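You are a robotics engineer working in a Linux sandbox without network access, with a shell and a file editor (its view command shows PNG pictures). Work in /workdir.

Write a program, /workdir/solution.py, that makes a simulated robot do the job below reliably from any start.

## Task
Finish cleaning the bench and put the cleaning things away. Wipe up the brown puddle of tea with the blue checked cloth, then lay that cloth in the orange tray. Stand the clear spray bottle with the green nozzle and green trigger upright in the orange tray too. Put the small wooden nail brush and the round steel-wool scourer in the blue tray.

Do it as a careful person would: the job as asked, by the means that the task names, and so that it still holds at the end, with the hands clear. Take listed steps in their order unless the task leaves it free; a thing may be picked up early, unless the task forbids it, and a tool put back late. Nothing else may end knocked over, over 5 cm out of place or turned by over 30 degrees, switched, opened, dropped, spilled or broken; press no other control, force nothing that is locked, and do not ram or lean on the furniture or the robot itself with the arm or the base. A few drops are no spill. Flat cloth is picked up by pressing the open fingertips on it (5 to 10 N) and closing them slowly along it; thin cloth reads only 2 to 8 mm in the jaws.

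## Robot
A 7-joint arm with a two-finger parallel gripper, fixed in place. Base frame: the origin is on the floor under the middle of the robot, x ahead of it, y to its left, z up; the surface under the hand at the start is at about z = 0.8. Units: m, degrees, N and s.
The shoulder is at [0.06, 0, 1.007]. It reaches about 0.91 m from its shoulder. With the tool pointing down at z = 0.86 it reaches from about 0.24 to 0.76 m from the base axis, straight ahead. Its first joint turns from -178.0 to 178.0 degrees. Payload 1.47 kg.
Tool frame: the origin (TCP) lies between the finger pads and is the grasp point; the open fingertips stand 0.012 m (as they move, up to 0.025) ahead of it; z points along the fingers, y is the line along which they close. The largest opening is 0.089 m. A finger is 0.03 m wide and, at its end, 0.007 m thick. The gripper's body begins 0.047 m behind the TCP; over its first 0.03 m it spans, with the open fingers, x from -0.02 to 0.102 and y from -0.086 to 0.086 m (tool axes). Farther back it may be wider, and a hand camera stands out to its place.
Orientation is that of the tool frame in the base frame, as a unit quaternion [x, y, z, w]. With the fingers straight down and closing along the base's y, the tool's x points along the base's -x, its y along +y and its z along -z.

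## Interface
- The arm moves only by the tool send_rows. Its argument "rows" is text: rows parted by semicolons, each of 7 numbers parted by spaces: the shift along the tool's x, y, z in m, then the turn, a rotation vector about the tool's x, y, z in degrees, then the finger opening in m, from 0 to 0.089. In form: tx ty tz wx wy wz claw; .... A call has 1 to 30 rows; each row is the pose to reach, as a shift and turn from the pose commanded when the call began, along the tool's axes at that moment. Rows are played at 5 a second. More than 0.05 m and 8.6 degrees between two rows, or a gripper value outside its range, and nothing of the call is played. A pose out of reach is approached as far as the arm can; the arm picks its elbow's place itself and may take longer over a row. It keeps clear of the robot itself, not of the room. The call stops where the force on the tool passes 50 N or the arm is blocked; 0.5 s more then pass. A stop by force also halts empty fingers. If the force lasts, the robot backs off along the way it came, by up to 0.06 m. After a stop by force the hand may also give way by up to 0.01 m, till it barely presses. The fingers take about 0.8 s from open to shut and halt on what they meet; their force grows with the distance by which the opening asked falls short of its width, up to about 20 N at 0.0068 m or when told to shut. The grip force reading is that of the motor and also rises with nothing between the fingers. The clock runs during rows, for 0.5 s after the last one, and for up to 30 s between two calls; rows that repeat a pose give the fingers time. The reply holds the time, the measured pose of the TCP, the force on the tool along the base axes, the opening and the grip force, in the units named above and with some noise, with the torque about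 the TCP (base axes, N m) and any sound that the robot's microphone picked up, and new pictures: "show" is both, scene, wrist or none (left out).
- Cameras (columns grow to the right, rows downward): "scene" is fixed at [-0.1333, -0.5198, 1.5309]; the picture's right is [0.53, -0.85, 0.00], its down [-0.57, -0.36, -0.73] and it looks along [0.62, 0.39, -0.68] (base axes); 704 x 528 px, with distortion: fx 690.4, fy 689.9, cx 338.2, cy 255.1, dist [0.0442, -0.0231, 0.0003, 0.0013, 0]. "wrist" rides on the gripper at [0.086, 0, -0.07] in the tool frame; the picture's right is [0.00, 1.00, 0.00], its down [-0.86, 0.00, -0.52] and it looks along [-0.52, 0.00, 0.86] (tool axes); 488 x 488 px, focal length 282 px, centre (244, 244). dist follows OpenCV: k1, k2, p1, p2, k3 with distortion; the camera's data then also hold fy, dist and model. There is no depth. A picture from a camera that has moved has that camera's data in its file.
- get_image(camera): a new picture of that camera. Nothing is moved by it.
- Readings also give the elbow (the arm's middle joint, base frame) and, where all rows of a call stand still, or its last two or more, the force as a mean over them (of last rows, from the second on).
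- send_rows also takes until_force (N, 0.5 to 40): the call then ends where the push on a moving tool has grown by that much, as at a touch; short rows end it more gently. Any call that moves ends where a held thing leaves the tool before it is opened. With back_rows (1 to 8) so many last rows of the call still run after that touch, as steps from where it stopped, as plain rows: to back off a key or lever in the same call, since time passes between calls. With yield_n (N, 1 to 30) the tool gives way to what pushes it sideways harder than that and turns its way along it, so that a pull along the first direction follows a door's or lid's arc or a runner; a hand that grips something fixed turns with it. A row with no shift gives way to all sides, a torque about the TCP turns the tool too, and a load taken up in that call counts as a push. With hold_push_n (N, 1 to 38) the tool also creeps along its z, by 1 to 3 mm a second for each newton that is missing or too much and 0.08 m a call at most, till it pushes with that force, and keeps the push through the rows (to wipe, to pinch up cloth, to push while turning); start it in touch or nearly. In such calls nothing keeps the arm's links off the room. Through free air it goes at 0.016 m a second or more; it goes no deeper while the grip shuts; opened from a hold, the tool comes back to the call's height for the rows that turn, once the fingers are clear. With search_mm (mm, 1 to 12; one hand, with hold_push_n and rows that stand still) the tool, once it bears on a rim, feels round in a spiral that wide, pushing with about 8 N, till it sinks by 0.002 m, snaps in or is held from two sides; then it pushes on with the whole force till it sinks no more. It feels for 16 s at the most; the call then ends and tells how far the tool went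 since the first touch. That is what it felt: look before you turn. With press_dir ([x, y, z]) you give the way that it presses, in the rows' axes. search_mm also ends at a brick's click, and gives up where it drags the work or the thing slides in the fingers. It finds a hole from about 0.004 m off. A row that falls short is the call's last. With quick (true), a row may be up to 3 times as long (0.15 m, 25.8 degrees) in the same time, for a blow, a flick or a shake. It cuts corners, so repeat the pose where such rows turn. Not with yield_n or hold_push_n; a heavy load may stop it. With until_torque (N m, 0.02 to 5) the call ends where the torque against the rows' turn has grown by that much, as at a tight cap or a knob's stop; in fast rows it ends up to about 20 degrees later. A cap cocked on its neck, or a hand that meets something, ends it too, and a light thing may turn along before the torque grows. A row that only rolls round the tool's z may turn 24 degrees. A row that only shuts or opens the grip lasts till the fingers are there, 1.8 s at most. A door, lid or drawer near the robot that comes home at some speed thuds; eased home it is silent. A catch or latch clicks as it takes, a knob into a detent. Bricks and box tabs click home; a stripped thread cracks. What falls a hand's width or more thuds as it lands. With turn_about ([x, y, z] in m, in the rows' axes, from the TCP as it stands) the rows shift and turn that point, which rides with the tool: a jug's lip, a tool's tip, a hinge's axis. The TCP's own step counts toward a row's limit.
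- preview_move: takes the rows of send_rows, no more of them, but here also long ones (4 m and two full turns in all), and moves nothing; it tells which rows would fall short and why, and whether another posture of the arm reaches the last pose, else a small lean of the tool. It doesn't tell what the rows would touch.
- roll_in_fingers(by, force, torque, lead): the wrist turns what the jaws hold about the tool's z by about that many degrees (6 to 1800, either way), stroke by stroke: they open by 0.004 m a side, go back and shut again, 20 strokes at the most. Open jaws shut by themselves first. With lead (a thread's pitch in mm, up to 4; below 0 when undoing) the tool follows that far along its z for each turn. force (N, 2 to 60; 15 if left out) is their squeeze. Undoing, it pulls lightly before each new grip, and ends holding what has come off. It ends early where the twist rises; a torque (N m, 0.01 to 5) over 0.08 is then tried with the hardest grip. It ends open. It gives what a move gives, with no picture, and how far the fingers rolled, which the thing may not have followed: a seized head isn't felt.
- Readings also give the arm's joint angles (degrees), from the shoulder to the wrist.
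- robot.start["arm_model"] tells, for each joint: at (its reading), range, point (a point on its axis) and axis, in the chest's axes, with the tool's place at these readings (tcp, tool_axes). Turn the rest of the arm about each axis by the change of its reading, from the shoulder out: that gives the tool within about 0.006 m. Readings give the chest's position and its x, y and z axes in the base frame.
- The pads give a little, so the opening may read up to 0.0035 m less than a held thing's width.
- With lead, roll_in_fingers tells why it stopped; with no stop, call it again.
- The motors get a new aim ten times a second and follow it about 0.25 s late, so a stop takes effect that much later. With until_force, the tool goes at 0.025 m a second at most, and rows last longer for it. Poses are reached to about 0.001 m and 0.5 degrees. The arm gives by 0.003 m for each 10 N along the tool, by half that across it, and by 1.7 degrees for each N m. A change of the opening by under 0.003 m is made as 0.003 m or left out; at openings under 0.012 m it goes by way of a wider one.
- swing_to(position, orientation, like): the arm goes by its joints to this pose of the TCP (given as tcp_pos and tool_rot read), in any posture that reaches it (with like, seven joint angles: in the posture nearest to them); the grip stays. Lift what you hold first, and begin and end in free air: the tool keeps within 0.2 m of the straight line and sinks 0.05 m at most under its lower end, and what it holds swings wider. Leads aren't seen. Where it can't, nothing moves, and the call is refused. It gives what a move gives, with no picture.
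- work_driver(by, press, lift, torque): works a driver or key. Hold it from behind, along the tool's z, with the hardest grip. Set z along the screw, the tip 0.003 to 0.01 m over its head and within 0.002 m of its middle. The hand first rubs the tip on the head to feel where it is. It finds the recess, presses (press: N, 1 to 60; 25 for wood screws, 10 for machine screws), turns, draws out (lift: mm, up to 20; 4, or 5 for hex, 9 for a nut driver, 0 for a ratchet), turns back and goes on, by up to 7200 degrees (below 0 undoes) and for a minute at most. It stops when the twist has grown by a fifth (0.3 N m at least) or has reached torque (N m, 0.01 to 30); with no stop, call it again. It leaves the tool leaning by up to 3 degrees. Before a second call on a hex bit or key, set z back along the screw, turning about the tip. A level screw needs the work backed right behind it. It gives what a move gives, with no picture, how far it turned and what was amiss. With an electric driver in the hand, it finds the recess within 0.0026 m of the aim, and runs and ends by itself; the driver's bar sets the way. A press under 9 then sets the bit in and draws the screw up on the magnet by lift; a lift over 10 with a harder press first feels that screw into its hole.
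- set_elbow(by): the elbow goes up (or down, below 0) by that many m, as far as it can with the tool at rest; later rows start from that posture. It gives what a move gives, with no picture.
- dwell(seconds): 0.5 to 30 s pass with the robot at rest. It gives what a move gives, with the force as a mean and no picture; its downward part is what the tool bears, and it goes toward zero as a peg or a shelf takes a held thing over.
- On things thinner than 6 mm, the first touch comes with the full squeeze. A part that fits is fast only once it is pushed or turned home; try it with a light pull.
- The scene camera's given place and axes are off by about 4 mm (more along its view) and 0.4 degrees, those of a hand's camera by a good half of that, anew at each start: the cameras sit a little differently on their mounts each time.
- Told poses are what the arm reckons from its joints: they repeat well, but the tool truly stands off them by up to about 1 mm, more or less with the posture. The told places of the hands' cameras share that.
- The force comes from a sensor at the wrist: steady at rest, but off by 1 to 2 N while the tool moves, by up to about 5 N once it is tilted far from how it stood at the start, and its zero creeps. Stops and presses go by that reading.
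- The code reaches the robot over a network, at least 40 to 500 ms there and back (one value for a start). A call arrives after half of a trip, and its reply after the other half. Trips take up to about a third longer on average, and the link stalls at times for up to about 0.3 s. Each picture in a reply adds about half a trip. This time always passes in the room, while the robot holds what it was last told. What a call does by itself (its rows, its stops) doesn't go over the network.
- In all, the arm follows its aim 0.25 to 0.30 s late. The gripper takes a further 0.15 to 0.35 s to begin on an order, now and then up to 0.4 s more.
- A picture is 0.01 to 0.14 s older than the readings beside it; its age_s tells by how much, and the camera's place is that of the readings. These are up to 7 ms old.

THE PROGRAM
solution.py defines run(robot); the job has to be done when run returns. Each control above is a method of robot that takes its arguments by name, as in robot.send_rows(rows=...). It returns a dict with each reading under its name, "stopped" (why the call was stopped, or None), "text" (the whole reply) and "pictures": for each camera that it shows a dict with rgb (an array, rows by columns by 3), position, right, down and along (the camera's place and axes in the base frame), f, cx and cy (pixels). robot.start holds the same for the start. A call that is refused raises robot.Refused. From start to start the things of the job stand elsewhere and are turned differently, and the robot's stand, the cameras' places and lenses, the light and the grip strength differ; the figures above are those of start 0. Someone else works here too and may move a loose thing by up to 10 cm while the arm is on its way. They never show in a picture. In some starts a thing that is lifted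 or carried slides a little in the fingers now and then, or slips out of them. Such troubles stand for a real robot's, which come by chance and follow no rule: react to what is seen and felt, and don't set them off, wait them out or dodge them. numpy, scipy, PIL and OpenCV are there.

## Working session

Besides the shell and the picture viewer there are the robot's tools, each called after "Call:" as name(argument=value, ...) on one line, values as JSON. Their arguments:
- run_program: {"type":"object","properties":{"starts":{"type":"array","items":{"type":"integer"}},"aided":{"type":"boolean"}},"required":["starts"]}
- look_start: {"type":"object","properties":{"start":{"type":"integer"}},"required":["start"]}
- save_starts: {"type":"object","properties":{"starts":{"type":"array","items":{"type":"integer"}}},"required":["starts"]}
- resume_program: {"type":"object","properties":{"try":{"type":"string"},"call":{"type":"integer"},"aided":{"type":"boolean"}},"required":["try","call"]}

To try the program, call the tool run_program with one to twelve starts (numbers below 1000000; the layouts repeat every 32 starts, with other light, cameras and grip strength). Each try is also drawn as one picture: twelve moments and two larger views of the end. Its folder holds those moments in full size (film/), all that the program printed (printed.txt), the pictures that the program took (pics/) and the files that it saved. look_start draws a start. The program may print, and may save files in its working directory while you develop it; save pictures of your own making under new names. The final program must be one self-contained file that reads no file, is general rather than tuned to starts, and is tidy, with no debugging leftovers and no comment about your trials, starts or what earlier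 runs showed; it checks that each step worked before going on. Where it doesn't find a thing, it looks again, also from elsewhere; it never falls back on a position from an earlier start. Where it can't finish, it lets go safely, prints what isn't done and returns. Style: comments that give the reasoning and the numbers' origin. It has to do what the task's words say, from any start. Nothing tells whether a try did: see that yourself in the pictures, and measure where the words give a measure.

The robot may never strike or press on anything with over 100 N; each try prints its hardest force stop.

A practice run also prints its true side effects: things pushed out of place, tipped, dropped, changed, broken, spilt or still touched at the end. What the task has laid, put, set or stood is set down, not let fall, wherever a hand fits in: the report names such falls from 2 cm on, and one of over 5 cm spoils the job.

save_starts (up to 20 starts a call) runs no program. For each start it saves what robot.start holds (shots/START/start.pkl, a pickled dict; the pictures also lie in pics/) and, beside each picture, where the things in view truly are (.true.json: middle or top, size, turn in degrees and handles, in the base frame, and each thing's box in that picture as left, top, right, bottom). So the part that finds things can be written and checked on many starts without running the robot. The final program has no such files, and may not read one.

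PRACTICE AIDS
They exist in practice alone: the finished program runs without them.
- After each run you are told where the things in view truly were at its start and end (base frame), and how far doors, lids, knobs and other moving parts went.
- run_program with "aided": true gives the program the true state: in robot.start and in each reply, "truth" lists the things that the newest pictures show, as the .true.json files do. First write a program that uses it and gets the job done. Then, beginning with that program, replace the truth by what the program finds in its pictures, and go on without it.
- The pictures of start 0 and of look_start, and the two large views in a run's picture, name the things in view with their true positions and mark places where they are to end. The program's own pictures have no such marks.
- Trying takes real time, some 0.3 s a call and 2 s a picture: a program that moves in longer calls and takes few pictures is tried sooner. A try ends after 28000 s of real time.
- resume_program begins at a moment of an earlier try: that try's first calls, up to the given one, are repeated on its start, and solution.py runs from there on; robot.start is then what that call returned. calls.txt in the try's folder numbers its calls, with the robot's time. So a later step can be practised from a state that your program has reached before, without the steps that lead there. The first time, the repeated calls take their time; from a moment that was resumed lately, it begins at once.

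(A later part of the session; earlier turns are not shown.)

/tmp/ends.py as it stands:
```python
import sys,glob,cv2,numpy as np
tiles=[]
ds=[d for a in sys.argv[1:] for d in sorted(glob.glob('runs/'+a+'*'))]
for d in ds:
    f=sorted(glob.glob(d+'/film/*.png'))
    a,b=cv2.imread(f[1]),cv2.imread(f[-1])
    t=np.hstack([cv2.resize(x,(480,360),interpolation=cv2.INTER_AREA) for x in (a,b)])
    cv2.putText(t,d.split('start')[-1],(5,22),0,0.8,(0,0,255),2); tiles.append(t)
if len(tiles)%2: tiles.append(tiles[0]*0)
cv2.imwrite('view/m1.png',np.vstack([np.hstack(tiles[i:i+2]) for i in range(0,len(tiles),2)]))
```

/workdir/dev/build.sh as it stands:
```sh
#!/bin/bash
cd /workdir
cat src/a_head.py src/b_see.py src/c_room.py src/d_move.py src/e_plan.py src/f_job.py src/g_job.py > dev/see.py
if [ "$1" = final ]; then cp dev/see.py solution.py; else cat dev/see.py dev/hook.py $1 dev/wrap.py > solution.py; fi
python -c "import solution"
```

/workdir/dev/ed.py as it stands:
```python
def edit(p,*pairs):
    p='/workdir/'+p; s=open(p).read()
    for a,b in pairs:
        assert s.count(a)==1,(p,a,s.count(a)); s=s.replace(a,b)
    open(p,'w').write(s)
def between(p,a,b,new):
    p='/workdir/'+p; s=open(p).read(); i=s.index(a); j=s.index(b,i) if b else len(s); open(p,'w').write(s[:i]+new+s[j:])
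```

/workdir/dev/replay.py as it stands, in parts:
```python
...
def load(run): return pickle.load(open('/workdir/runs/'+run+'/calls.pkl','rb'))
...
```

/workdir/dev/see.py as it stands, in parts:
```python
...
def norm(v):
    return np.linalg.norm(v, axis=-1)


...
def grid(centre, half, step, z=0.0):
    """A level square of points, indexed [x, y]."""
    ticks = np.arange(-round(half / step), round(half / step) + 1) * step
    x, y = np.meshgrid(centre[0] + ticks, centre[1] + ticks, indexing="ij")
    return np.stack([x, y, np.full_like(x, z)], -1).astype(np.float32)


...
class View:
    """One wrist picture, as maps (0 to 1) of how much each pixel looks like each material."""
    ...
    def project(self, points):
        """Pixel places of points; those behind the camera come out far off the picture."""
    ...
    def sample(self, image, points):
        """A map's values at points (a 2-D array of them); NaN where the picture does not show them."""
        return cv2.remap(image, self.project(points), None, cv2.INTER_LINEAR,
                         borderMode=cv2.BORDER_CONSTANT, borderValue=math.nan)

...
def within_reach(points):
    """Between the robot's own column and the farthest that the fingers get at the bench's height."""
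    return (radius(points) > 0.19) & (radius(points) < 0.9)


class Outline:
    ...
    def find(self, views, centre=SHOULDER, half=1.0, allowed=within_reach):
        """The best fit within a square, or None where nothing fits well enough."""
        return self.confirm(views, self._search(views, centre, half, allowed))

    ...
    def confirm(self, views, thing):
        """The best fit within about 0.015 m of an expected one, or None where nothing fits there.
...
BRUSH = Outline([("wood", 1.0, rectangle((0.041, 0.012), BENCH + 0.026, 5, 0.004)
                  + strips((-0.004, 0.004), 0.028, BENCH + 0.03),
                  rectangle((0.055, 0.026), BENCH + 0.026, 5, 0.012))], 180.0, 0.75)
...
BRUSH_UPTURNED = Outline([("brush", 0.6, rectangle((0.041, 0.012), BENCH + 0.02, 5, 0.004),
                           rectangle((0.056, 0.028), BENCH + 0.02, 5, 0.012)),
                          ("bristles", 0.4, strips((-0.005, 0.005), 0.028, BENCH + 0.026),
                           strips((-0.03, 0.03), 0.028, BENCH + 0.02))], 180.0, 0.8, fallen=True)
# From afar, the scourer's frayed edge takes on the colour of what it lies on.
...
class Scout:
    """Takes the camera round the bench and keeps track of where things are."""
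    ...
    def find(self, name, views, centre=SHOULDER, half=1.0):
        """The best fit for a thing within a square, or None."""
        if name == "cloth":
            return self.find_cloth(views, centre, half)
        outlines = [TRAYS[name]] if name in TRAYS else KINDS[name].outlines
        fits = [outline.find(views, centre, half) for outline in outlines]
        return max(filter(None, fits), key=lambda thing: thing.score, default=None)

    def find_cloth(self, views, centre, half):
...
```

```bash
cd /workdir; grep -nE "image|find brush|==" runs/037_start226/log.txt | sed -n '20,48p' | cut -c1-120; cat /tmp/rolls.py | head -40
```

```text
63:47 image wrist
64:  > find brush Thing(0.398 -0.196 y-37 s0.96) FALLEN 0.0s
68:50 image wrist
71:52 image wrist
79:== let_go 
82:== take brush
88:64 image wrist
89:  > find brush Thing(0.527 -0.315 y-59 s0.91) 0.1s
90:== let_go 
91:== take brush
94:67 image wrist
95:  > find brush Thing(0.527 -0.313 y-63 s0.90) FALLEN 0.1s
99:70 image wrist
100:  > find brush Thing(0.527 -0.314 y-62 s0.99) FALLEN 0.0s
104:73 image wrist
107:75 image wrist
119:==== SET UP
120:== put_away brush
126:89 image wrist
127:  > find brush Thing(0.728 -0.369 y87 s1.00) FALLEN 0.1s
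128:== roll_brush 
129:== take brush
132:92 image wrist
133:  > find brush Thing(0.730 -0.373 y86 s0.97) FALLEN 0.1s
135:== fetch_brush 
136:== take brush
139:95 image wrist
140:  > find brush Thing(0.729 -0.371 y86 s0.98) FALLEN 0.1s
145:99 image wrist
import glob,re,sys
for d in sorted(glob.glob('runs/0*')):
    try: L=open(d+'/log.txt').read().split('\n')
    except: continue
    if int(d[5:8])<int(sys.argv[1]): continue
    for i,l in enumerate(L):
        if l.startswith('== roll_brush'):
            seg=[]
            for m in L[i+1:]:
                if m.startswith('== put_away') or m.startswith('== roll_brush'): break
                seg.append(m)
            j=i+1+len(seg)
            if any('MISHAP' in m for m in seg): print(d[5:],'mishap'); continue
            t=[m for m in seg if "until_force': 2.0" in m]
            if not t: continue
            a=[m for m in seg if 'approaches' in m][-1]
            nx=[m for m in L[j:j+14] if 'find brush' in m]
            g=re.search(r'p (\[.*?\]) F (\[.*?\]) gap (\S+)',t[-1])
            print(d[5:],g[1],g[3],'app',re.search(r'App\((\[.*?\])',a)[1].split()[-3:],'->',nx[0].split('Thing')[-1] if nx else None)
```

```bash
cd /workdir; dev/build.sh; cat > /tmp/br.py <<'EOF'
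import sys,pickle,numpy as np,cv2
sys.path.insert(0,'dev')
import see
from scipy.spatial.transform import Rotation
C=pickle.load(open('runs/037_start226/calls.pkl','rb'))
for o in (see.BRUSH,see.BRUSH_SIDE,see.BRUSH_UPTURNED): o.least=-1
tiles=[]
for c in (64,67,70):
    r=C[c][2]; p=r['pictures']['wrist']; rd=r['reading']
    v=see.View(p,np.array(rd['tcp_pos']),Rotation.from_quat(rd['tool_rot']).as_matrix(),rd['finger_gap'])
    print(c,v.eye,[round(o.find([v],(0.527,-0.314),0.03).score,2) for o in (see.BRUSH,see.BRUSH_SIDE,see.BRUSH_UPTURNED)])
    g=see.grid((0.527,-0.314),0.07,0.0004,0.825)
    im=cv2.remap(np.asarray(p['rgb']),v.project(g),None,cv2.INTER_CUBIC)[...,::-1]
    ms=[cv2.cvtColor((np.nan_to_num(v.sample(v.maps[m],g))*255).astype(np.uint8),cv2.COLOR_GRAY2BGR) for m in ('wood','bristles')]
    tiles.append(np.hstack([im]+ms))
cv2.imwrite('view/m1.png',np.vstack(tiles))
EOF
python /tmp/br.py
```

```text
64 [ 0.503  -0.3158  1.3241] [0.91, 0.64, 0.88]
67 [ 0.4862 -0.2865  1.3236] [0.81, 0.49, 0.9]
70 [ 0.5939 -0.3759  0.9824] [0.55, 0.61, 1.0]
```

View /workdir/view/m1.png

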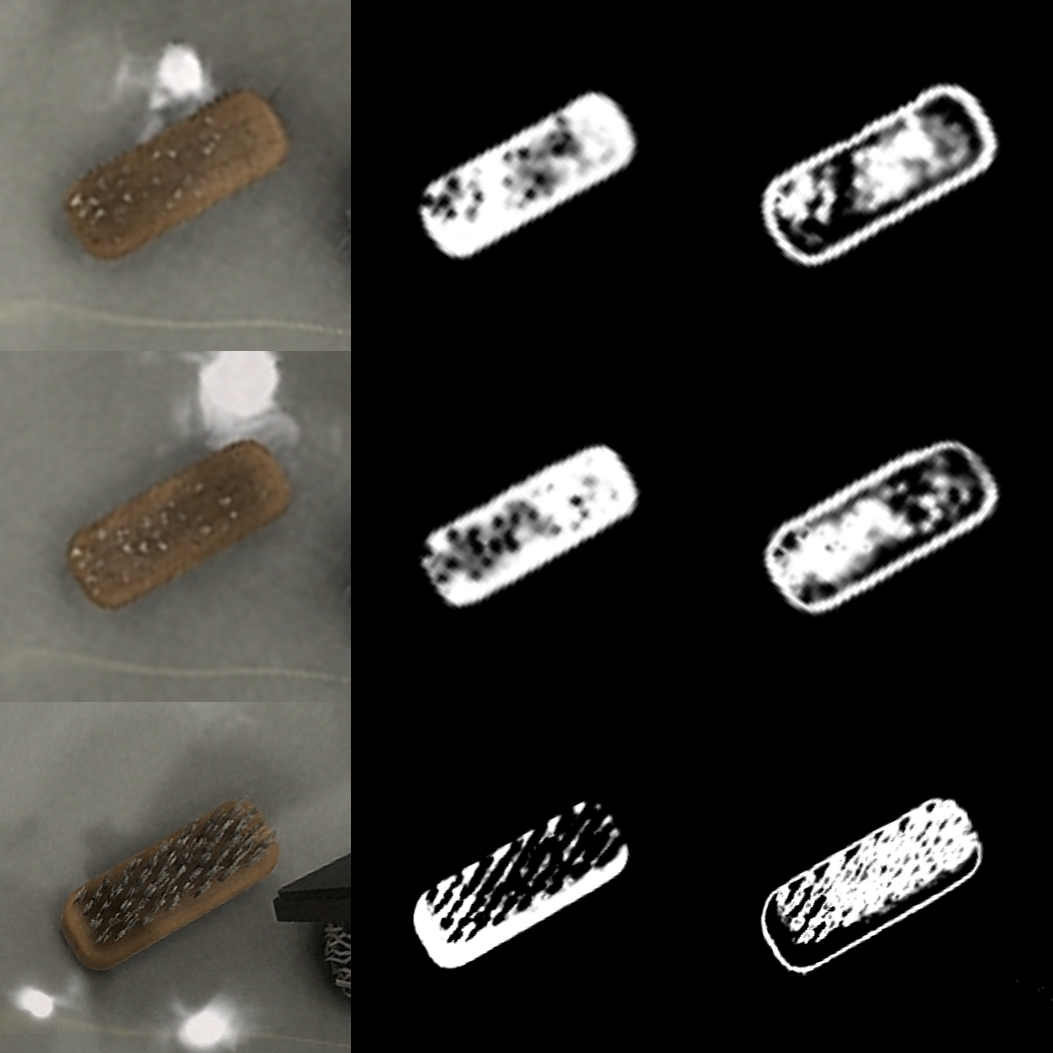

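```bash
cd /workdir; cat > /tmp/br2.py <<'EOF'
import sys,pickle,glob,re,numpy as np,cv2
sys.path.insert(0,'dev')
import see
from scipy.spatial.transform import Rotation
from multiprocessing import Pool
for o in (see.BRUSH,see.BRUSH_SIDE,see.BRUSH_UPTURNED): o.least=-1
def work(d):
    try: L=open(d+'/log.txt').read().split('\n'); C=pickle.load(open(d+'/calls.pkl','rb'))
    except Exception: return []
    out=[]
    for a,b in zip(L,L[1:]):
        m=re.search(r'find brush Thing\((\S+) (\S+) y(\S+) s(\S+)\)( FALLEN)?',b)
        if not m or ' image wrist' not in a: continue
        c=int(a.split()[0]); r=C[c][2]; p=r['pictures']['wrist']; rd=r['reading']
        v=see.View(p,np.array(rd['tcp_pos']),Rotation.from_quat(rd['tool_rot']).as_matrix(),rd['finger_gap'])
        if v.eye[2]>1.36: continue
        xy=(float(m[1]),float(m[2]))
        s=[o.find([v],xy,0.02).score for o in (see.BRUSH,see.BRUSH_SIDE,see.BRUSH_UPTURNED)]
        g=see.grid(xy,0.06,0.0012,0.825)
        out.append((d[5:],c,float(v.eye[2]),s,bool(m[5]),cv2.remap(np.asarray(p['rgb']),v.project(g),None,cv2.INTER_CUBIC)[...,::-1]))
    return out
ds=[d for d in sorted(glob.glob('runs/0*')) if int(d[5:8])>=17]
with Pool(4) as P: R=[x for r in P.map(work,ds) for x in r]
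pickle.dump(R,open('/tmp/br2.pkl','wb'))
print(len(R))
up=[r for r in R if not r[4]]
print('taken as upright: upturned score pct',np.percentile([r[3][2] for r in up],[0,50,90,99,100]).round(2),'own',np.percentile([r[3][0] for r in up],[0,1,10,50]).round(2))
sel=sorted(up,key=lambda r:-r[3][2])[:12]+sorted([r for r in R if r[4] and r[2]>1.2],key=lambda r:max(r[3][1:])-r[3][0])[:24]
T=[]
for r in sel:
    t=cv2.resize(r[5],(160,160)); cv2.putText(t,'%s:%d'%(r[0].replace('start',''),r[1]),(2,12),0,0.4,(0,255,255),1); cv2.putText(t,'%.2f %.2f %.2f %s'%(*r[3],'F'*r[4]),(2,154),0,0.45,(0,255,255),1); T.append(t)
while len(T)%6: T.append(T[0]*0)
cv2.imwrite('view/m1.png',np.vstack([np.hstack(T[i:i+6]) for i in range(0,len(T),6)]))
EOF
time python /tmp/br2.py
```

```text
533
taken as upright: upturned score pct [0.52 0.6  0.6  0.6  0.89] own [0.86 0.86 0.94 1.  ]
real	0m18.043s
user	0m29.898s
sys	0m3.316s
```

View /workdir/view/m1.png

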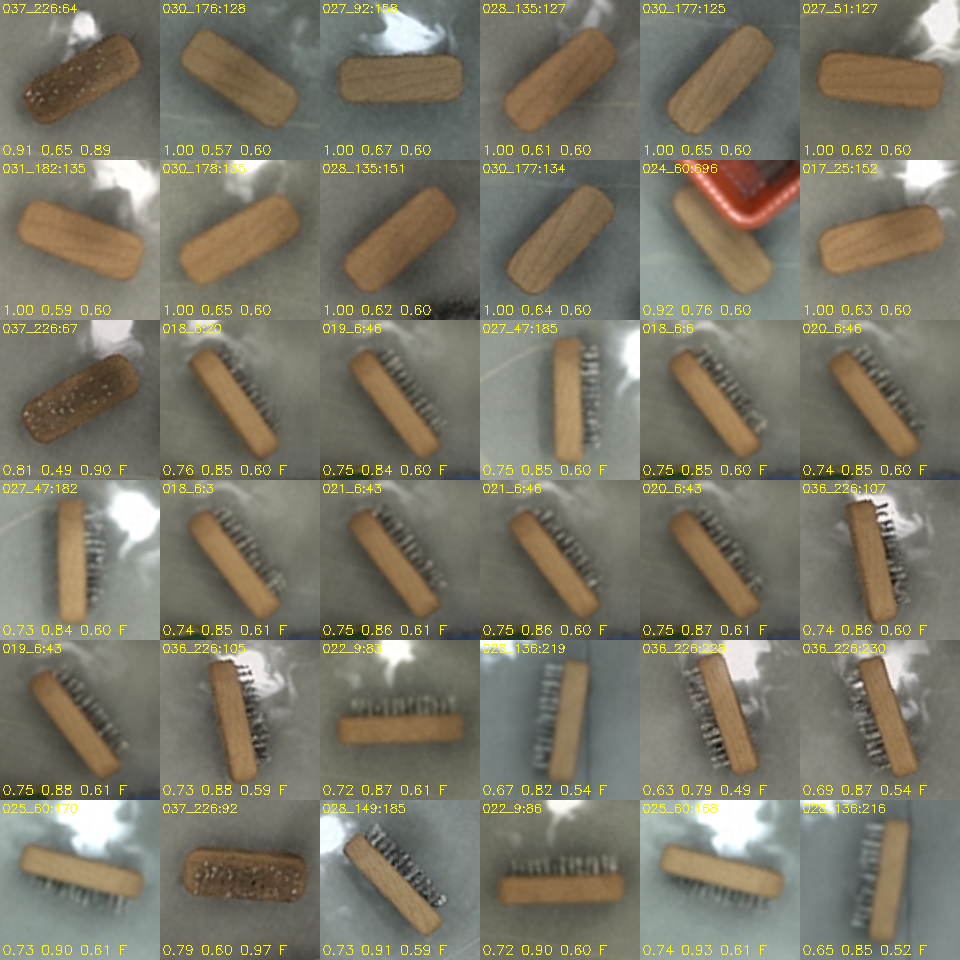

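```bash
cd /workdir; cat > /tmp/br3.py <<'EOF'
import sys,pickle,glob,re,numpy as np,cv2
sys.path.insert(0,'dev')
import see
from scipy.spatial.transform import Rotation
from multiprocessing import Pool
see.BRUSH_UPTURNED.least=-1
def work(d):
    L=open(d+'/log.txt').read().split('\n'); C=pickle.load(open(d+'/calls.pkl','rb'))
    ims=[int(l.split()[0]) for l in L if ' image wrist' in l][:13]
    V=[]
    for c in ims:
        r=C[c][2]; p=r['pictures']['wrist']; rd=r['reading']
        V.append(see.View(p,np.array(rd['tcp_pos']),Rotation.from_quat(rd['tool_rot']).as_matrix(),rd['finger_gap']))
    b=see.BRUSH.find(V)
    o=see.BRUSH_UPTURNED.find(V,allowed=lambda p: see.within_reach(p)&(see.norm(p[...,:2]-b.xy)>0.08))
    return round(o.score,2), round(see.BRUSH_UPTURNED.confirm(V,b).score,2)
ds=[d for d in sorted(glob.glob('runs/0*')) if 28<=int(d[5:8])<=31]
with Pool(4) as P: R=np.array(P.map(work,ds))
print(np.sort(R[:,0])[-8:],np.sort(R[:,1])[-5:])
R=pickle.load(open('/tmp/br2.pkl','rb'))
print(np.sort([r[3][2] for r in R]).round(2)[np.sort([r[3][2] for r in R])>0.605])
EOF
python /tmp/br3.py
```

```text
[0.36 0.36 0.36 0.37 0.38 0.39 0.39 0.41] [0.6 0.6 0.6 0.6 0.6]
[0.61 0.61 0.61 0.61 0.61 0.61 0.61 0.61 0.61 0.61 0.61 0.62 0.63 0.81
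 0.89 0.9  0.93 0.93 0.93 0.94 0.94 0.94 0.95 0.95 0.95 0.95 0.95 0.95
 0.95 0.95 0.96 0.96 0.96 0.97 0.97 0.97 0.97 0.97 0.97 0.97 0.97 0.97
 0.97 0.98 0.98 0.98 0.98 0.98 0.98 0.98 0.98 0.98 0.98 0.98 0.98 0.99
 0.99 0.99 0.99 0.99 0.99 0.99 0.99 0.99 0.99 0.99 0.99 0.99 0.99 0.99
 0.99 0.99 1.   1.   1.   1.   1.   1.   1.   1.   1.   1.   1.   1.
 1.   1.   1.   1.   1.   1.   1.   1.   1.  ]
```

```bash
cd /workdir; python - <<'EOF'
import sys
sys.path.insert(0, 'dev')
from ed import edit
edit('src/b_see.py',("], 180.0, 0.8, fallen=True)","], 180.0, 0.72, fallen=True)"))
edit('src/e_plan.py',
('''        return max(filter(None, fits), key=lambda thing: thing.score, default=None)
''','''        best = max(filter(None, fits), key=lambda thing: thing.score, default=None)
        if name == "brush" and best is not None:      # seen end-on, bristles let enough wood through to pass for its back
            return BRUSH_UPTURNED.confirm(views, best) or best
        return best
'''.replace("      # seen end-on, bristles let enough wood through to pass for its back","      # seen end-on, its bristles can pass for its wooden back")))
EOF
dev/build.sh final; awk 'length>120' solution.py; md5sum solution.py; diff dev/final_032.py solution.py
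cat > /tmp/br4.py <<'EOF'
import sys,pickle,numpy as np
sys.path.insert(0,'dev')
import see
from scipy.spatial.transform import Rotation
C=pickle.load(open('runs/037_start226/calls.pkl','rb'))
S=see.Scout.__new__(see.Scout)
for c in (64,67,70):
    r=C[c][2]; p=r['pictures']['wrist']; rd=r['reading']
    v=see.View(p,np.array(rd['tcp_pos']),Rotation.from_quat(rd['tool_rot']).as_matrix(),rd['finger_gap'])
    print(S.find('brush',[v],np.array((0.527,-0.314)),0.25))
EOF
python /tmp/br4.py
```

```text
2ef29c03e182dd969cd4abb48b19a2cb  solution.py
42a43,46
> class NoRoom(Mishap):
>     """The hand has no pose for something that is both in reach and clear of the room."""
> 
> 
361c365
<                            strips((-0.03, 0.03), 0.028, BENCH + 0.02))], 180.0, 0.8, fallen=True)
---
>                            strips((-0.03, 0.03), 0.028, BENCH + 0.02))], 180.0, 0.72, fallen=True)
1088c1092
< ATTEMPTS = 14             # at each step: a slip can cost three, as an upturned brush takes two rolls
---
> ATTEMPTS = 16             # at each step: a slip can cost four, as an upturned brush takes a fetch and two rolls
1090c1094
< ROLLS = 8                 # tries at a quarter turn of a fallen brush, before it is put away as it lies
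---
> ROLLS = 10                # tries at a quarter turn of a fallen brush, before it is put away as it lies
1116c1120
<         raise Mishap(f"there is no room for the hand to {what}")
---
>         raise NoRoom(f"there is no room for the hand to {what}")
1186,1191c1190,1192
<     def plan_roll(self, bristles):
<         """A bare place in the middle of the bench to stand the held brush on edge.
< 
<         `bristles` is the side toward which it is to be rolled, in the tool's axes.
<         """
<         load = self.hand.load
---
>     def plan_roll(self, roll):
>         """A bare place in the middle of the bench for the brush just taken, rolled toward its bristles."""
>         load, bristles = self.hand.load, spin(self.things["brush"].yaw)[:, 1] @ self.hand.tool
1198c1199
<             brush = spin(direction + turn) @ Rotation.from_euler("x", -ROLL, degrees=True).as_matrix()
---
>             brush = spin(direction + turn) @ Rotation.from_euler("x", -roll, degrees=True).as_matrix()
1477a1479,1491
>     def rest_brush(self, roll):
>         """Carry the brush to the middle of the bench, roll it by so many degrees and lower it till it touches."""
>         approach = self.plan_roll(roll)
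>         self.travel(approach)
>         if not self.hand.feel(shifted(approach.pose, -0.035 * UP), 2.0, 0.0015):
>             raise Mishap("the brush did not meet the bench")
> 
>     def fetch_brush(self):
>         """Bring a fallen brush in, as it lies: far out or in a corner, only a leaning hand can take it."""
>         self.take("brush", lambda thing: self.plan_low_grasp("brush", thing, 0.0), fallen=True)
>         self.rest_brush(0.0)
>         self.release("brush", KINDS["brush"].release, shifted(self.hand.pose, 0.05 * UP))
> 
1486,1490c1500,1505
<         self.take("brush", self.plan_edge_grasp, fallen=True)
<         approach = self.plan_roll(spin(self.things["brush"].yaw)[:, 1] @ hand.tool)
<         self.travel(approach)
<         if not hand.feel(shifted(approach.pose, -0.035 * UP), 2.0, 0.0015):
<             raise Mishap("the brush did not meet the bench")
---
>         try:
>             self.take("brush", self.plan_edge_grasp, fallen=True)
>         except NoRoom:
>             self.fetch_brush()
>             return
>         self.rest_brush(ROLL)
Thing(xy=array([ 0.52701964, -0.31480962]), yaw=np.float64(-58.562059897722975), score=0.9057716707388559, fallen=False, patch=None)
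Thing(xy=array([ 0.52667119, -0.31329416]), yaw=np.float64(-63.28164499103582), score=0.9003994238376618, fallen=True, patch=None)
Thing(xy=array([ 0.52655878, -0.31405705]), yaw=np.float64(-60.98874092628654), score=0.9970497715473176, fallen=True, patch=None)Traceback (most recent call last):
  File "<stdin>", line 5, in <module>
  File "/workdir/dev/ed.py", line 4, in edit
    assert s.count(a)==1,(p,a,s.count(a)); s=s.replace(a,b)
           ^^^^^^^^^^^^^
AssertionError: ('/workdir/src/e_plan.py', '        return max(filter(None, fits), key=lambda thing: thing.score, default=None)\n', 0)
```

Call:
run_program(starts=[258,257,260,262,267,269,272,274], aided=false)

```text
start 258: the program ran to its end; ended at 431 s after 205 calls; force stops 0; side effects: none; picture: runs/038_start258/film.png
truly, at the start (base frame, m): checked cloth middle [0.367, -0.229, 0.803], its own corners [[0.434, -0.291, 0.805], [0.437, -0.287, 0.806], [0.419, -0.289, 0.809], [0.418, -0.284, 0.808]], 26% lying open; tray top [0.43, 0.198, 0.804], turned -86.0 degrees; green-topped spray bottle middle [0.35, -0.41, 0.907], turned -90.0 degrees; nail brush middle [0.661, -0.409, 0.817], turned -143.0 degrees; tray top [0.76, 0.01, 0.804], turned -90.0 degrees; steel scourer middle [0.549, -0.206, 0.817], turned 152.0 degrees; green nozzle middle [0.35, -0.356, 1.064], turned to 0.0 degrees (shut 0.0, open 90.0); green trigger middle [0.35, -0.355, 1.028], turned to -0.0 degrees (shut 0.0, open 30.0); spray head middle [0.35, -0.408, 0.941], turned -90.0 degrees
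truly, at the end (base frame, m): checked cloth middle [0.383, 0.246, 0.819], its own corners [[0.399, 0.169, 0.82], [0.398, 0.172, 0.815], [0.388, 0.17, 0.826], [0.385, 0.174, 0.826]], 13% lying open; tray top [0.43, 0.198, 0.804], turned -86.0 degrees; green-topped spray bottle middle [0.474, 0.255, 0.911], turned 25.0 degrees; nail brush middle [0.798, -0.027, 0.821], turned -48.0 degrees; tray top [0.76, 0.01, 0.804], turned -90.0 degrees; steel scourer middle [0.722, -0.04, 0.821], turned -142.0 degrees; spray head middle [0.771, 0.072, 0.945], turned -97.0 degrees; blue nozzle middle [0.778, 0.123, 1.068], turned to 0.0 degrees (shut 0.0, open 90.0); blue trigger middle [0.778, 0.124, 1.032], turned to -0.0 degrees (shut 0.0, open 30.0); kitchen cleaner trigger middle [0.817, -0.286, 1.025], turned to -0.0 degrees (shut 0.0, open 20.0); blue-topped spray bottle middle [0.771, 0.069, 0.911], turned -97.0 degrees; green nozzle middle [0.425, 0.233, 1.068], turned to 0.0 degrees (shut 0.0, open 90.0); spray head middle [0.471, 0.254, 0.945], turned 25.0 degrees; green trigger middle [0.424, 0.233, 1.032], turned to -0.0 degrees (shut 0.0, open 30.0); soap dispenser pump middle [0.91, -0.2, 0.958], slid to -0.0 (shut 0.0, open 0.013); plastic tray middle [0.76, 0.01, 0.826], turned -90.0 degrees
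truly, parts that move: green nozzle turns from 0 (shut) to 90 (open) degrees: 0 at the start, 0 to 0 on the way, 0 at the end; green trigger turns from 0 (shut) to 30 (open) degrees: -0 at the start, -0 to -0 on the way, -0 at the end; blue nozzle turns from 0 (shut) to 90 (open) degrees: 0 at the start, 0 to 0 on the way, 0 at the end; blue trigger turns from 0 (shut) to 30 (open) degrees: -0 at the start, -0 to -0 on the way, -0 at the end; kitchen cleaner trigger turns from 0 (shut) to 20 (open) degrees: -0 at the start, -0 to -0 on the way, -0 at the end; soap dispenser pump slides from 0 (shut) to 13 (open) mm: -0 at the start, -0 to -0 on the way, -0 at the end
All done.

start 257: the program ran to its end; ended at 449 s after 217 calls; force stops 0; side effects: none; picture: runs/038_start257/film.png
truly, at the start (base frame, m): checked cloth middle [0.367, -0.229, 0.803], its own corners [[0.434, -0.291, 0.805], [0.437, -0.287, 0.806], [0.419, -0.289, 0.809], [0.418, -0.284, 0.808]], 26% lying open; tray top [0.408, 0.213, 0.804], turned 106.0 degrees; green-topped spray bottle middle [0.35, -0.41, 0.907], turned -90.0 degrees; nail brush middle [0.552, -0.447, 0.817], turned -177.0 degrees; tray top [0.76, 0.01, 0.804], turned -90.0 degrees; steel scourer middle [0.526, -0.184, 0.817], turned 95.0 degrees; green nozzle middle [0.35, -0.356, 1.064], turned to 0.0 degrees (shut 0.0, open 90.0); green trigger middle [0.35, -0.355, 1.028], turned to -0.0 degrees (shut 0.0, open 30.0); spray head middle [0.35, -0.408, 0.941], turned -90.0 degrees; sponge middle [0.69, -0.21, 0.816]
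truly, at the end (base frame, m): checked cloth middle [0.467, 0.187, 0.821], its own corners [[0.427, 0.255, 0.817], [0.425, 0.251, 0.817], [0.449, 0.26, 0.821], [0.45, 0.256, 0.824]], 13% lying open; tray top [0.408, 0.213, 0.804], turned 106.0 degrees; green-topped spray bottle middle [0.382, 0.147, 0.911], turned -7.0 degrees; nail brush middle [0.8, -0.02, 0.821], turned -116.0 degrees; tray top [0.76, 0.01, 0.804], turned -90.0 degrees; steel scourer middle [0.724, -0.011, 0.821], turned 113.0 degrees; spray head middle [0.771, 0.072, 0.945], turned -97.0 degrees; blue nozzle middle [0.778, 0.123, 1.068], turned to 0.0 degrees (shut 0.0, open 90.0); blue trigger middle [0.778, 0.124, 1.032], turned to -0.0 degrees (shut 0.0, open 30.0); spray head middle [0.38, 0.147, 0.945], turned -7.0 degrees; blue-topped spray bottle middle [0.771, 0.069, 0.911], turned -97.0 degrees; green nozzle middle [0.329, 0.154, 1.068], turned to 0.0 degrees (shut 0.0, open 90.0); kitchen cleaner trigger middle [0.817, -0.286, 1.025], turned to -0.0 degrees (shut 0.0, open 20.0); green trigger middle [0.328, 0.154, 1.032], turned to -0.0 degrees (shut 0.0, open 30.0); plastic tray middle [0.76, 0.01, 0.826], turned -90.0 degrees; soap dispenser pump middle [0.91, -0.2, 0.958], slid to -0.0 (shut 0.0, open 0.013)
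truly, parts that move: green nozzle turns from 0 (shut) to 90 (open) degrees: 0 at the start, 0 to 0 on the way, 0 at the end; green trigger turns from 0 (shut) to 30 (open) degrees: -0 at the start, -0 to -0 on the way, -0 at the end; blue nozzle turns from 0 (shut) to 90 (open) degrees: 0 at the start, 0 to 0 on the way, 0 at the end; blue trigger turns from 0 (shut) to 30 (open) degrees: -0 at the start, -0 to -0 on the way, -0 at the end; kitchen cleaner trigger turns from 0 (shut) to 20 (open) degrees: -0 at the start, -0 to -0 on the way, -0 at the end; soap dispenser pump slides from 0 (shut) to 13 (open) mm: -0 at the start, -0 to -0 on the way, -0 at the end
All done.

start 260: the program ran to its end; ended at 428 s after 207 calls; force stops 0; side effects: none; picture: runs/038_start260/film.png
truly, at the start (base frame, m): checked cloth middle [0.317, -0.229, 0.803], its own corners [[0.384, -0.291, 0.805], [0.387, -0.287, 0.806], [0.369, -0.289, 0.809], [0.368, -0.284, 0.808]], 26% lying open; tray top [0.404, 0.203, 0.804], turned 101.0 degrees; green-topped spray bottle middle [0.3, -0.41, 0.907], turned -90.0 degrees; nail brush middle [0.477, -0.42, 0.817], turned 163.0 degrees; tray top [0.71, 0.01, 0.804], turned -90.0 degrees; steel scourer middle [0.629, -0.404, 0.817], turned 36.0 degrees; green nozzle middle [0.3, -0.356, 1.064], turned to 0.0 degrees (shut 0.0, open 90.0); green trigger middle [0.3, -0.355, 1.028], turned to -0.0 degrees (shut 0.0, open 30.0); spray head middle [0.3, -0.408, 0.941], turned -90.0 degrees
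truly, at the end (base frame, m): checked cloth middle [0.462, 0.164, 0.82], its own corners [[0.445, 0.238, 0.815], [0.44, 0.235, 0.814], [0.442, 0.237, 0.834], [0.445, 0.231, 0.834]], 13% lying open; tray top [0.404, 0.203, 0.804], turned 101.0 degrees; green-topped spray bottle middle [0.375, 0.141, 0.911], turned -12.0 degrees; nail brush middle [0.752, -0.03, 0.821], turned -115.0 degrees; tray top [0.71, 0.01, 0.804], turned -90.0 degrees; steel scourer middle [0.678, -0.026, 0.821], turned -7.0 degrees; spray head middle [0.721, 0.072, 0.945], turned -97.0 degrees; blue nozzle middle [0.728, 0.123, 1.068], turned to 0.0 degrees (shut 0.0, open 90.0); blue trigger middle [0.728, 0.124, 1.032], turned to -0.0 degrees (shut 0.0, open 30.0); spray head middle [0.372, 0.142, 0.945], turned -12.0 degrees; green nozzle middle [0.322, 0.153, 1.068], turned to 0.0 degrees (shut 0.0, open 90.0); green trigger middle [0.321, 0.153, 1.032], turned to -0.0 degrees (shut 0.0, open 30.0); blue-topped spray bottle middle [0.721, 0.069, 0.911], turned -97.0 degrees; kitchen cleaner trigger middle [0.767, -0.286, 1.025], turned to -0.0 degrees (shut 0.0, open 20.0); soap dispenser pump middle [0.86, -0.2, 0.958], slid to -0.0 (shut 0.0, open 0.013); plastic tray middle [0.71, 0.01, 0.826], turned -90.0 degrees
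truly, parts that move: green nozzle turns from 0 (shut) to 90 (open) degrees: 0 at the start, 0 to 0 on the way, 0 at the end; green trigger turns from 0 (shut) to 30 (open) degrees: -0 at the start, -0 to -0 on the way, -0 at the end; blue nozzle turns from 0 (shut) to 90 (open) degrees: 0 at the start, 0 to 0 on the way, 0 at the end; blue trigger turns from 0 (shut) to 30 (open) degrees: -0 at the start, -0 to -0 on the way, -0 at the end; kitchen cleaner trigger turns from 0 (shut) to 20 (open) degrees: -0 at the start, -0 to -0 on the way, -0 at the end; soap dispenser pump slides from 0 (shut) to 13 (open) mm: -0 at the start, -0 to -0 on the way, -0 at the end
All done.

start 262: the program ran to its end; ended at 508 s after 231 calls; force stops 0; side effects: none; picture: runs/038_start262/film.png
truly, at the start (base frame, m): checked cloth middle [0.417, -0.229, 0.803], its own corners [[0.484, -0.291, 0.805], [0.487, -0.287, 0.806], [0.469, -0.289, 0.809], [0.468, -0.284, 0.808]], 26% lying open; tray top [0.384, 0.201, 0.804], turned -97.0 degrees; green-topped spray bottle middle [0.4, -0.41, 0.907], turned -90.0 degrees; nail brush middle [0.587, -0.176, 0.817], turned -41.0 degrees; tray top [0.81, 0.01, 0.804], turned -90.0 degrees; steel scourer middle [0.702, -0.414, 0.817], turned -15.0 degrees; green trigger middle [0.4, -0.356, 1.028], turned to -0.0 degrees (shut 0.0, open 30.0); spray head middle [0.4, -0.408, 0.941], turned -90.0 degrees; checked cloth middle [0.388, 0.146, 0.807], its own corners [[0.447, 0.077, 0.809], [0.45, 0.08, 0.81], [0.432, 0.08, 0.813], [0.431, 0.085, 0.813]], 26% lying open; sponge middle [0.74, -0.21, 0.816]; plastic tray middle [0.384, 0.201, 0.826], turned -97.0 degrees; spray head middle [0.821, 0.072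, 0.945], turned -97.0 degrees; blue-topped spray bottle middle [0.821, 0.069, 0.911], turned -97.0 degrees; plastic tray middle [0.81, 0.01, 0.826], turned -90.0 degrees; blue nozzle middle [0.828, 0.123, 1.068], turned to 0.0 degrees (shut 0.0, open 90.0); blue trigger middle [0.828, 0.124, 1.032], turned to -0.0 degrees (shut 0.0, open 30.0)
truly, at the end (base frame, m): checked cloth middle [0.342, 0.234, 0.819], its own corners [[0.33, 0.172, 0.815], [0.332, 0.174, 0.813], [0.362, 0.166, 0.827], [0.364, 0.175, 0.828]], 14% lying open; tray top [0.384, 0.201, 0.804], turned -97.0 degrees; green-topped spray bottle middle [0.438, 0.245, 0.911], turned -29.0 degrees; nail brush middle [0.837, -0.048, 0.821], turned 43.0 degrees; tray top [0.81, 0.01, 0.804], turned -90.0 degrees; steel scourer middle [0.767, -0.007, 0.821], turned 32.0 degrees; spray head middle [0.821, 0.072, 0.945], turned -97.0 degrees; blue nozzle middle [0.828, 0.123, 1.068], turned to 0.0 degrees (shut 0.0, open 90.0); blue trigger middle [0.828, 0.124, 1.032], turned to -0.0 degrees (shut 0.0, open 30.0); blue-topped spray bottle middle [0.821, 0.069, 0.911], turned -97.0 degrees; spray head middle [0.436, 0.246, 0.945], turned -29.0 degrees; kitchen cleaner trigger middle [0.867, -0.286, 1.025], turned to -0.0 degrees (shut 0.0, open 20.0); green nozzle middle [0.391, 0.271, 1.068], turned to 0.0 degrees (shut 0.0, open 90.0); plastic tray middle [0.81, 0.01, 0.826], turned -90.0 degrees; green trigger middle [0.39, 0.271, 1.032], turned to -0.0 degrees (shut 0.0, open 30.0); soap dispenser pump middle [0.96, -0.2, 0.958], slid to -0.0 (shut 0.0, open 0.013)
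truly, parts that move: green trigger turns from 0 (shut) to 30 (open) degrees: -0 at the start, -0 to -0 on the way, -0 at the end; blue nozzle turns from 0 (shut) to 90 (open) degrees: 0 at the start, 0 to 0 on the way, 0 at the end; blue trigger turns from 0 (shut) to 30 (open) degrees: -0 at the start, -0 to -0 on the way, -0 at the end; green nozzle turns from 0 (shut) to 90 (open) degrees: 0 at the start, 0 to 0 on the way, 0 at the end; kitchen cleaner trigger turns from 0 (shut) to 20 (open) degrees: -0 at the start, -0 to -0 on the way, -0 at the end; soap dispenser pump slides from 0 (shut) to 13 (open) mm: -0 at the start, -0 to -0 on the way, -0 at the end
While trying to put the scourer in the blue tray: stopped in row 13: the held thing left the tool; the commanded pose is now the measured one
All done.

start 267: the program ran to its end; ended at 382 s after 204 calls; force stops 0; side effects: none; picture: runs/038_start267/film.png
truly, at the start (base frame, m): checked cloth middle [0.417, -0.229, 0.803], its own corners [[0.484, -0.291, 0.805], [0.487, -0.287, 0.806], [0.469, -0.289, 0.809], [0.468, -0.284, 0.808]], 26% lying open; tray top [0.368, 0.281, 0.804], turned 83.0 degrees; green-topped spray bottle middle [0.4, -0.41, 0.907], turned -90.0 degrees; nail brush middle [0.644, -0.097, 0.817], turned -58.0 degrees; tray top [0.81, 0.01, 0.804], turned -90.0 degrees; steel scourer middle [0.594, -0.537, 0.817], turned -33.0 degrees; green nozzle middle [0.4, -0.356, 1.064], turned to 0.0 degrees (shut 0.0, open 90.0); green trigger middle [0.4, -0.355, 1.028], turned to -0.0 degrees (shut 0.0, open 30.0); spray head middle [0.4, -0.408, 0.941], turned -90.0 degrees
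truly, at the end (base frame, m): checked cloth middle [0.409, 0.233, 0.82], its own corners [[0.412, 0.308, 0.814], [0.403, 0.308, 0.815], [0.414, 0.308, 0.834], [0.421, 0.301, 0.834]], 13% lying open; tray top [0.368, 0.281, 0.804], turned 83.0 degrees; green-topped spray bottle middle [0.32, 0.241, 0.911], turned 14.0 degrees; nail brush middle [0.837, -0.028, 0.821], turned 43.0 degrees; tray top [0.81, 0.01, 0.804], turned -90.0 degrees; steel scourer middle [0.768, -0.002, 0.821], turned -12.0 degrees; spray head middle [0.821, 0.072, 0.945], turned -97.0 degrees; blue nozzle middle [0.828, 0.123, 1.068], turned to 0.0 degrees (shut 0.0, open 90.0); blue trigger middle [0.828, 0.124, 1.032], turned to -0.0 degrees (shut 0.0, open 30.0); blue-topped spray bottle middle [0.821, 0.07, 0.911], turned -97.0 degrees; kitchen cleaner trigger middle [0.867, -0.286, 1.025], turned to -0.0 degrees (shut 0.0, open 20.0); plastic tray middle [0.81, 0.01, 0.826], turned -90.0 degrees; measuring jug middle [0.775, 0.25, 0.872], turned 110.0 degrees; soap dispenser pump middle [0.96, -0.2, 0.958], slid to -0.0 (shut 0.0, open 0.013)
truly, parts that move: green nozzle turns from 0 (shut) to 90 (open) degrees: 0 at the start, 0 to 0 on the way, 0 at the end; green trigger turns from 0 (shut) to 30 (open) degrees: -0 at the start, -0 to -0 on the way, -0 at the end; blue nozzle turns from 0 (shut) to 90 (open) degrees: 0 at the start, 0 to 0 on the way, 0 at the end; blue trigger turns from 0 (shut) to 30 (open) degrees: -0 at the start, -0 to -0 on the way, -0 at the end; kitchen cleaner trigger turns from 0 (shut) to 20 (open) degrees: -0 at the start, -0 to -0 on the way, -0 at the end; soap dispenser pump slides from 0 (shut) to 13 (open) mm: -0 at the start, -0 to -0 on the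 way, -0 at the end
All done.

start 269: the program ran to its end; ended at 405 s after 206 calls; force stops 0; side effects: none; picture: runs/038_start269/film.png
truly, at the start (base frame, m): checked cloth middle [0.367, -0.179, 0.803], its own corners [[0.434, -0.241, 0.805], [0.437, -0.237, 0.806], [0.419, -0.239, 0.809], [0.418, -0.234, 0.808]], 26% lying open; tray top [0.378, 0.289, 0.804], turned -24.0 degrees; green-topped spray bottle middle [0.35, -0.36, 0.907], turned -90.0 degrees; nail brush middle [0.589, -0.076, 0.817], turned -115.0 degrees; tray top [0.76, 0.06, 0.804], turned -90.0 degrees; steel scourer middle [0.723, -0.321, 0.817], turned -164.0 degrees; green trigger middle [0.35, -0.305, 1.028], turned to -0.0 degrees (shut 0.0, open 30.0); plastic tray middle [0.378, 0.289, 0.826], turned -24.0 degrees; checked cloth middle [0.431, 0.276, 0.807], its own corners [[0.515, 0.312, 0.809], [0.513, 0.316, 0.81], [0.508, 0.299, 0.813], [0.503, 0.3, 0.813]], 27% lying open; spray head middle [0.35, -0.358, 0.941], turned -90.0 degrees; spray head middle [0.771, 0.122, 0.945], turned -97.0 degrees; blue nozzle middle [0.778, 0.173, 1.068], turned to 0.0 degrees (shut 0.0, open 90.0); blue trigger middle [0.778, 0.174, 1.032], turned to -0.0 degrees (shut 0.0, open 30.0); blue-topped spray bottle middle [0.771, 0.119, 0.911], turned -97.0 degrees; sponge middle [0.69, -0.16, 0.816]
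truly, at the end (base frame, m): checked cloth middle [0.319, 0.262, 0.82], its own corners [[0.39, 0.237, 0.814], [0.392, 0.244, 0.814], [0.388, 0.236, 0.833], [0.383, 0.234, 0.833]], 13% lying open; green-topped spray bottle middle [0.362, 0.353, 0.911], turned 42.0 degrees; nail brush middle [0.795, 0.016, 0.821], turned 54.0 degrees; tray top [0.76, 0.06, 0.804], turned -90.0 degrees; steel scourer middle [0.72, 0.033, 0.821], turned -156.0 degrees; spray head middle [0.771, 0.122, 0.945], turned -97.0 degrees; blue nozzle middle [0.778, 0.173, 1.068], turned to 0.0 degrees (shut 0.0, open 90.0); blue trigger middle [0.778, 0.174, 1.032], turned to -0.0 degrees (shut 0.0, open 30.0); blue-topped spray bottle middle [0.771, 0.119, 0.911], turned -97.0 degrees; kitchen cleaner trigger middle [0.817, -0.236, 1.025], turned to -0.0 degrees (shut 0.0, open 20.0); soap dispenser pump middle [0.91, -0.15, 0.958], slid to -0.0 (shut 0.0, open 0.013); plastic tray middle [0.76, 0.06, 0.826], turned -90.0 degrees; sponge middle [0.69, -0.16, 0.816]
truly, parts that move: green trigger turns from 0 (shut) to 30 (open) degrees: -0 at the start, -0 to -0 on the way, -0 at the end; blue nozzle turns from 0 (shut) to 90 (open) degrees: 0 at the start, 0 to 0 on the way, 0 at the end; blue trigger turns from 0 (shut) to 30 (open) degrees: -0 at the start, -0 to -0 on the way, -0 at the end; green nozzle turns from 0 (shut) to 90 (open) degrees: 0 at the start, 0 to 0 on the way, 0 at the end; kitchen cleaner trigger turns from 0 (shut) to 20 (open) degrees: -0 at the start, -0 to -0 on the way, -0 at the end; soap dispenser pump slides from 0 (shut) to 13 (open) mm: -0 at the start, -0 to -0 on the way, -0 at the end
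All done.

start 272: the program ran to its end; ended at 412 s after 206 calls; force stops 0; side effects: none; picture: runs/038_start272/film.png
truly, at the start (base frame, m): checked cloth middle [0.367, -0.229, 0.803], its own corners [[0.434, -0.291, 0.805], [0.437, -0.287, 0.806], [0.419, -0.289, 0.809], [0.418, -0.284, 0.808]], 26% lying open; tray top [0.362, 0.241, 0.804], turned 138.0 degrees; green-topped spray bottle middle [0.35, -0.41, 0.907], turned -90.0 degrees; nail brush middle [0.552, -0.372, 0.817], turned -125.0 degrees; tray top [0.76, 0.01, 0.804], turned -90.0 degrees; steel scourer middle [0.513, -0.497, 0.817], turned -113.0 degrees; plastic tray middle [0.362, 0.241, 0.826], turned 138.0 degrees; checked cloth middle [0.315, 0.269, 0.807], its own corners [[0.225, 0.261, 0.809], [0.226, 0.257, 0.81], [0.236, 0.271, 0.813], [0.24, 0.269, 0.813]], 26% lying open; spray head middle [0.771, 0.072, 0.945], turned -97.0 degrees; blue nozzle middle [0.778, 0.123, 1.068], turned to 0.0 degrees (shut 0.0, open 90.0); blue trigger middle [0.778, 0.124, 1.032], turned to -0.0 degrees (shut 0.0, open 30.0); blue-topped spray bottle middle [0.771, 0.069, 0.911], turned -97.0 degrees; green nozzle middle [0.35, -0.356, 1.064], turned to 0.0 degrees (shut 0.0, open 90.0); green trigger middle [0.35, -0.355, 1.028], turned to -0.0 degrees (shut 0.0, open 30.0); measuring jug middle [0.725, 0.25, 0.872], turned 110.0 degrees
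truly, at the end (base frame, m): checked cloth middle [0.435, 0.248, 0.817], its own corners [[0.381, 0.298, 0.808], [0.375, 0.293, 0.818], [0.387, 0.305, 0.824], [0.393, 0.304, 0.825]], 12% lying open; tray top [0.362, 0.241, 0.804], turned 138.0 degrees; green-topped spray bottle middle [0.372, 0.181, 0.911], turned 24.0 degrees; nail brush middle [0.797, -0.032, 0.821], turned 56.0 degrees; tray top [0.76, 0.01, 0.804], turned -90.0 degrees; steel scourer middle [0.728, -0.019, 0.821], turned -65.0 degrees; spray head middle [0.771, 0.072, 0.945], turned -97.0 degrees; blue nozzle middle [0.778, 0.123, 1.068], turned to 0.0 degrees (shut 0.0, open 90.0); blue trigger middle [0.778, 0.124, 1.032], turned to -0.0 degrees (shut 0.0, open 30.0); blue-topped spray bottle middle [0.771, 0.069, 0.911], turned -97.0 degrees; kitchen cleaner trigger middle [0.817, -0.286, 1.025], turned to -0.0 degrees (shut 0.0, open 20.0); spray head middle [0.37, 0.18, 0.945], turned 24.0 degrees; green nozzle middle [0.323, 0.159, 1.068], turned to 0.0 degrees (shut 0.0, open 90.0); green trigger middle [0.322, 0.159, 1.032], turned to -0.0 degrees (shut 0.0, open 30.0); soap dispenser pump middle [0.91, -0.2, 0.958], slid to -0.0 (shut 0.0, open 0.013); plastic tray middle [0.76, 0.01, 0.826], turned -90.0 degrees
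truly, parts that move: blue nozzle turns from 0 (shut) to 90 (open) degrees: 0 at the start, 0 to 0 on the way, 0 at the end; blue trigger turns from 0 (shut) to 30 (open) degrees: -0 at the start, -0 to -0 on the way, -0 at the end; green nozzle turns from 0 (shut) to 90 (open) degrees: 0 at the start, 0 to 0 on the way, 0 at the end; green trigger turns from 0 (shut) to 30 (open) degrees: -0 at the start, -0 to -0 on the way, -0 at the end; kitchen cleaner trigger turns from 0 (shut) to 20 (open) degrees: -0 at the start, -0 to -0 on the way, -0 at the end; soap dispenser pump slides from 0 (shut) to 13 (open) mm: -0 at the start, -0 to -0 on the way, -0 at the end
All done.

start 274: the program ran to its end; ended at 390 s after 203 calls; force stops 0; side effects: none; picture: runs/038_start274/film.png
truly, at the start (base frame, m): checked cloth middle [0.367, -0.229, 0.803], its own corners [[0.434, -0.291, 0.805], [0.437, -0.287, 0.806], [0.419, -0.289, 0.809], [0.418, -0.284, 0.808]], 26% lying open; tray top [0.376, 0.166, 0.804], turned -4.0 degrees; green-topped spray bottle middle [0.35, -0.41, 0.907], turned -90.0 degrees; nail brush middle [0.553, -0.226, 0.817], turned -61.0 degrees; tray top [0.76, 0.01, 0.804], turned -90.0 degrees; steel scourer middle [0.623, -0.35, 0.817], turned 56.0 degrees; plastic tray middle [0.376, 0.166, 0.826], turned -4.0 degrees; checked cloth middle [0.43, 0.172, 0.807], its own corners [[0.497, 0.234, 0.809], [0.493, 0.238, 0.81], [0.494, 0.22, 0.813], [0.489, 0.219, 0.813]], 26% lying open; spray head middle [0.771, 0.072, 0.945], turned -97.0 degrees; blue trigger middle [0.778, 0.124, 1.032], turned to -0.0 degrees (shut 0.0, open 30.0); green nozzle middle [0.35, -0.356, 1.064], turned to 0.0 degrees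 (shut 0.0, open 90.0); green trigger middle [0.35, -0.355, 1.028], turned to -0.0 degrees (shut 0.0, open 30.0)
truly, at the end (base frame, m): checked cloth middle [0.326, 0.121, 0.818], its own corners [[0.406, 0.12, 0.816], [0.403, 0.124, 0.816], [0.4, 0.11, 0.83], [0.394, 0.108, 0.831]], 12% lying open; tray top [0.376, 0.166, 0.804], turned -4.0 degrees; green-topped spray bottle middle [0.336, 0.213, 0.911], turned -28.0 degrees; nail brush middle [0.798, -0.033, 0.821], turned 58.0 degrees; tray top [0.76, 0.01, 0.804], turned -90.0 degrees; steel scourer middle [0.725, -0.021, 0.821], turned 110.0 degrees; spray head middle [0.771, 0.072, 0.945], turned -97.0 degrees; blue nozzle middle [0.778, 0.123, 1.068], turned to 0.0 degrees (shut 0.0, open 90.0); blue trigger middle [0.778, 0.124, 1.032], turned to -0.0 degrees (shut 0.0, open 30.0); blue-topped spray bottle middle [0.771, 0.069, 0.911], turned -97.0 degrees; kitchen cleaner trigger middle [0.817, -0.286, 1.025], turned to -0.0 degrees (shut 0.0, open 20.0); soap dispenser pump middle [0.91, -0.2, 0.958], slid to -0.0 (shut 0.0, open 0.013); plastic tray middle [0.76, 0.01, 0.826], turned -90.0 degrees; spray head middle [0.333, 0.214, 0.945], turned -28.0 degrees; measuring jug middle [0.725, 0.25, 0.872], turned 110.0 degrees
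truly, parts that move: blue trigger turns from 0 (shut) to 30 (open) degrees: -0 at the start, -0 to -0 on the way, -0 at the end; green nozzle turns from 0 (shut) to 90 (open) degrees: 0 at the start, 0 to 0 on the way, 0 at the end; green trigger turns from 0 (shut) to 30 (open) degrees: -0 at the start, -0 to -0 on the way, -0 at the end; blue nozzle turns from 0 (shut) to 90 (open) degrees: 0 at the start, 0 to 0 on the way, 0 at the end; right double base unit door turns from 0 (shut) to 108 (open) degrees: 0 at the start, 0 to 0 on the way, 0 at the end; left double base unit door turns from 0 (shut) to 108 (open) degrees: 0 at the start, 0 to 0 on the way, 0 at the end; kitchen cleaner trigger turns from 0 (shut) to 20 (open) degrees: -0 at the start, -0 to -0 on the way, -0 at the end; soap dispenser pump slides from 0 (shut) to 13 (open) mm: -0 at the start, -0 to -0 on the way, -0 at the end
All done.
```

```bash
cd /workdir; python - <<'EOF'
import sys
sys.path.insert(0, 'dev')
from ed import edit
edit('src/f_job.py',
('''        return max(filter(None, fits), key=lambda thing: thing.score, default=None)
''','''        best = max(filter(None, fits), key=lambda thing: thing.score, default=None)
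        if name == "brush" and best is not None:      # seen end-on, its bristles can pass for its wooden back
            return BRUSH_UPTURNED.confirm(views, best) or best
        return best
'''))
EOF
dev/build.sh final; awk 'length>120' solution.py; md5sum solution.py; grep -n "seen end-on" -B3 -A3 solution.py; python /tmp/br4.py; python /tmp/ends.py 033 038; python -c "
import cv2; im=cv2.imread('view/m1.png'); cv2.imwrite('view/m1.png',im[:1440]); cv2.imwrite('view/m2.png',im[1440:])"
```

```text
8941b8ff0906bee714e51435c0aa3875  solution.py
938-        outlines = [TRAYS[name]] if name in TRAYS else KINDS[name].outlines
939-        fits = [outline.find(views, centre, half) for outline in outlines]
940-        best = max(filter(None, fits), key=lambda thing: thing.score, default=None)
941:        if name == "brush" and best is not None:      # seen end-on, its bristles can pass for its wooden back
942-            return BRUSH_UPTURNED.confirm(views, best) or best
943-        return best
944-
Thing(xy=array([ 0.52698923, -0.31417065]), yaw=np.float64(-60.10881577284116), score=0.8869255912676454, fallen=True, patch=None)
Thing(xy=array([ 0.52667452, -0.31330075]), yaw=np.float64(-63.36107059874798), score=0.9007891225814819, fallen=True, patch=None)
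Thing(xy=array([ 0.52649657, -0.31399947]), yaw=np.float64(-60.83087159774373), score=0.9931468427181245, fallen=True, patch=None)
```

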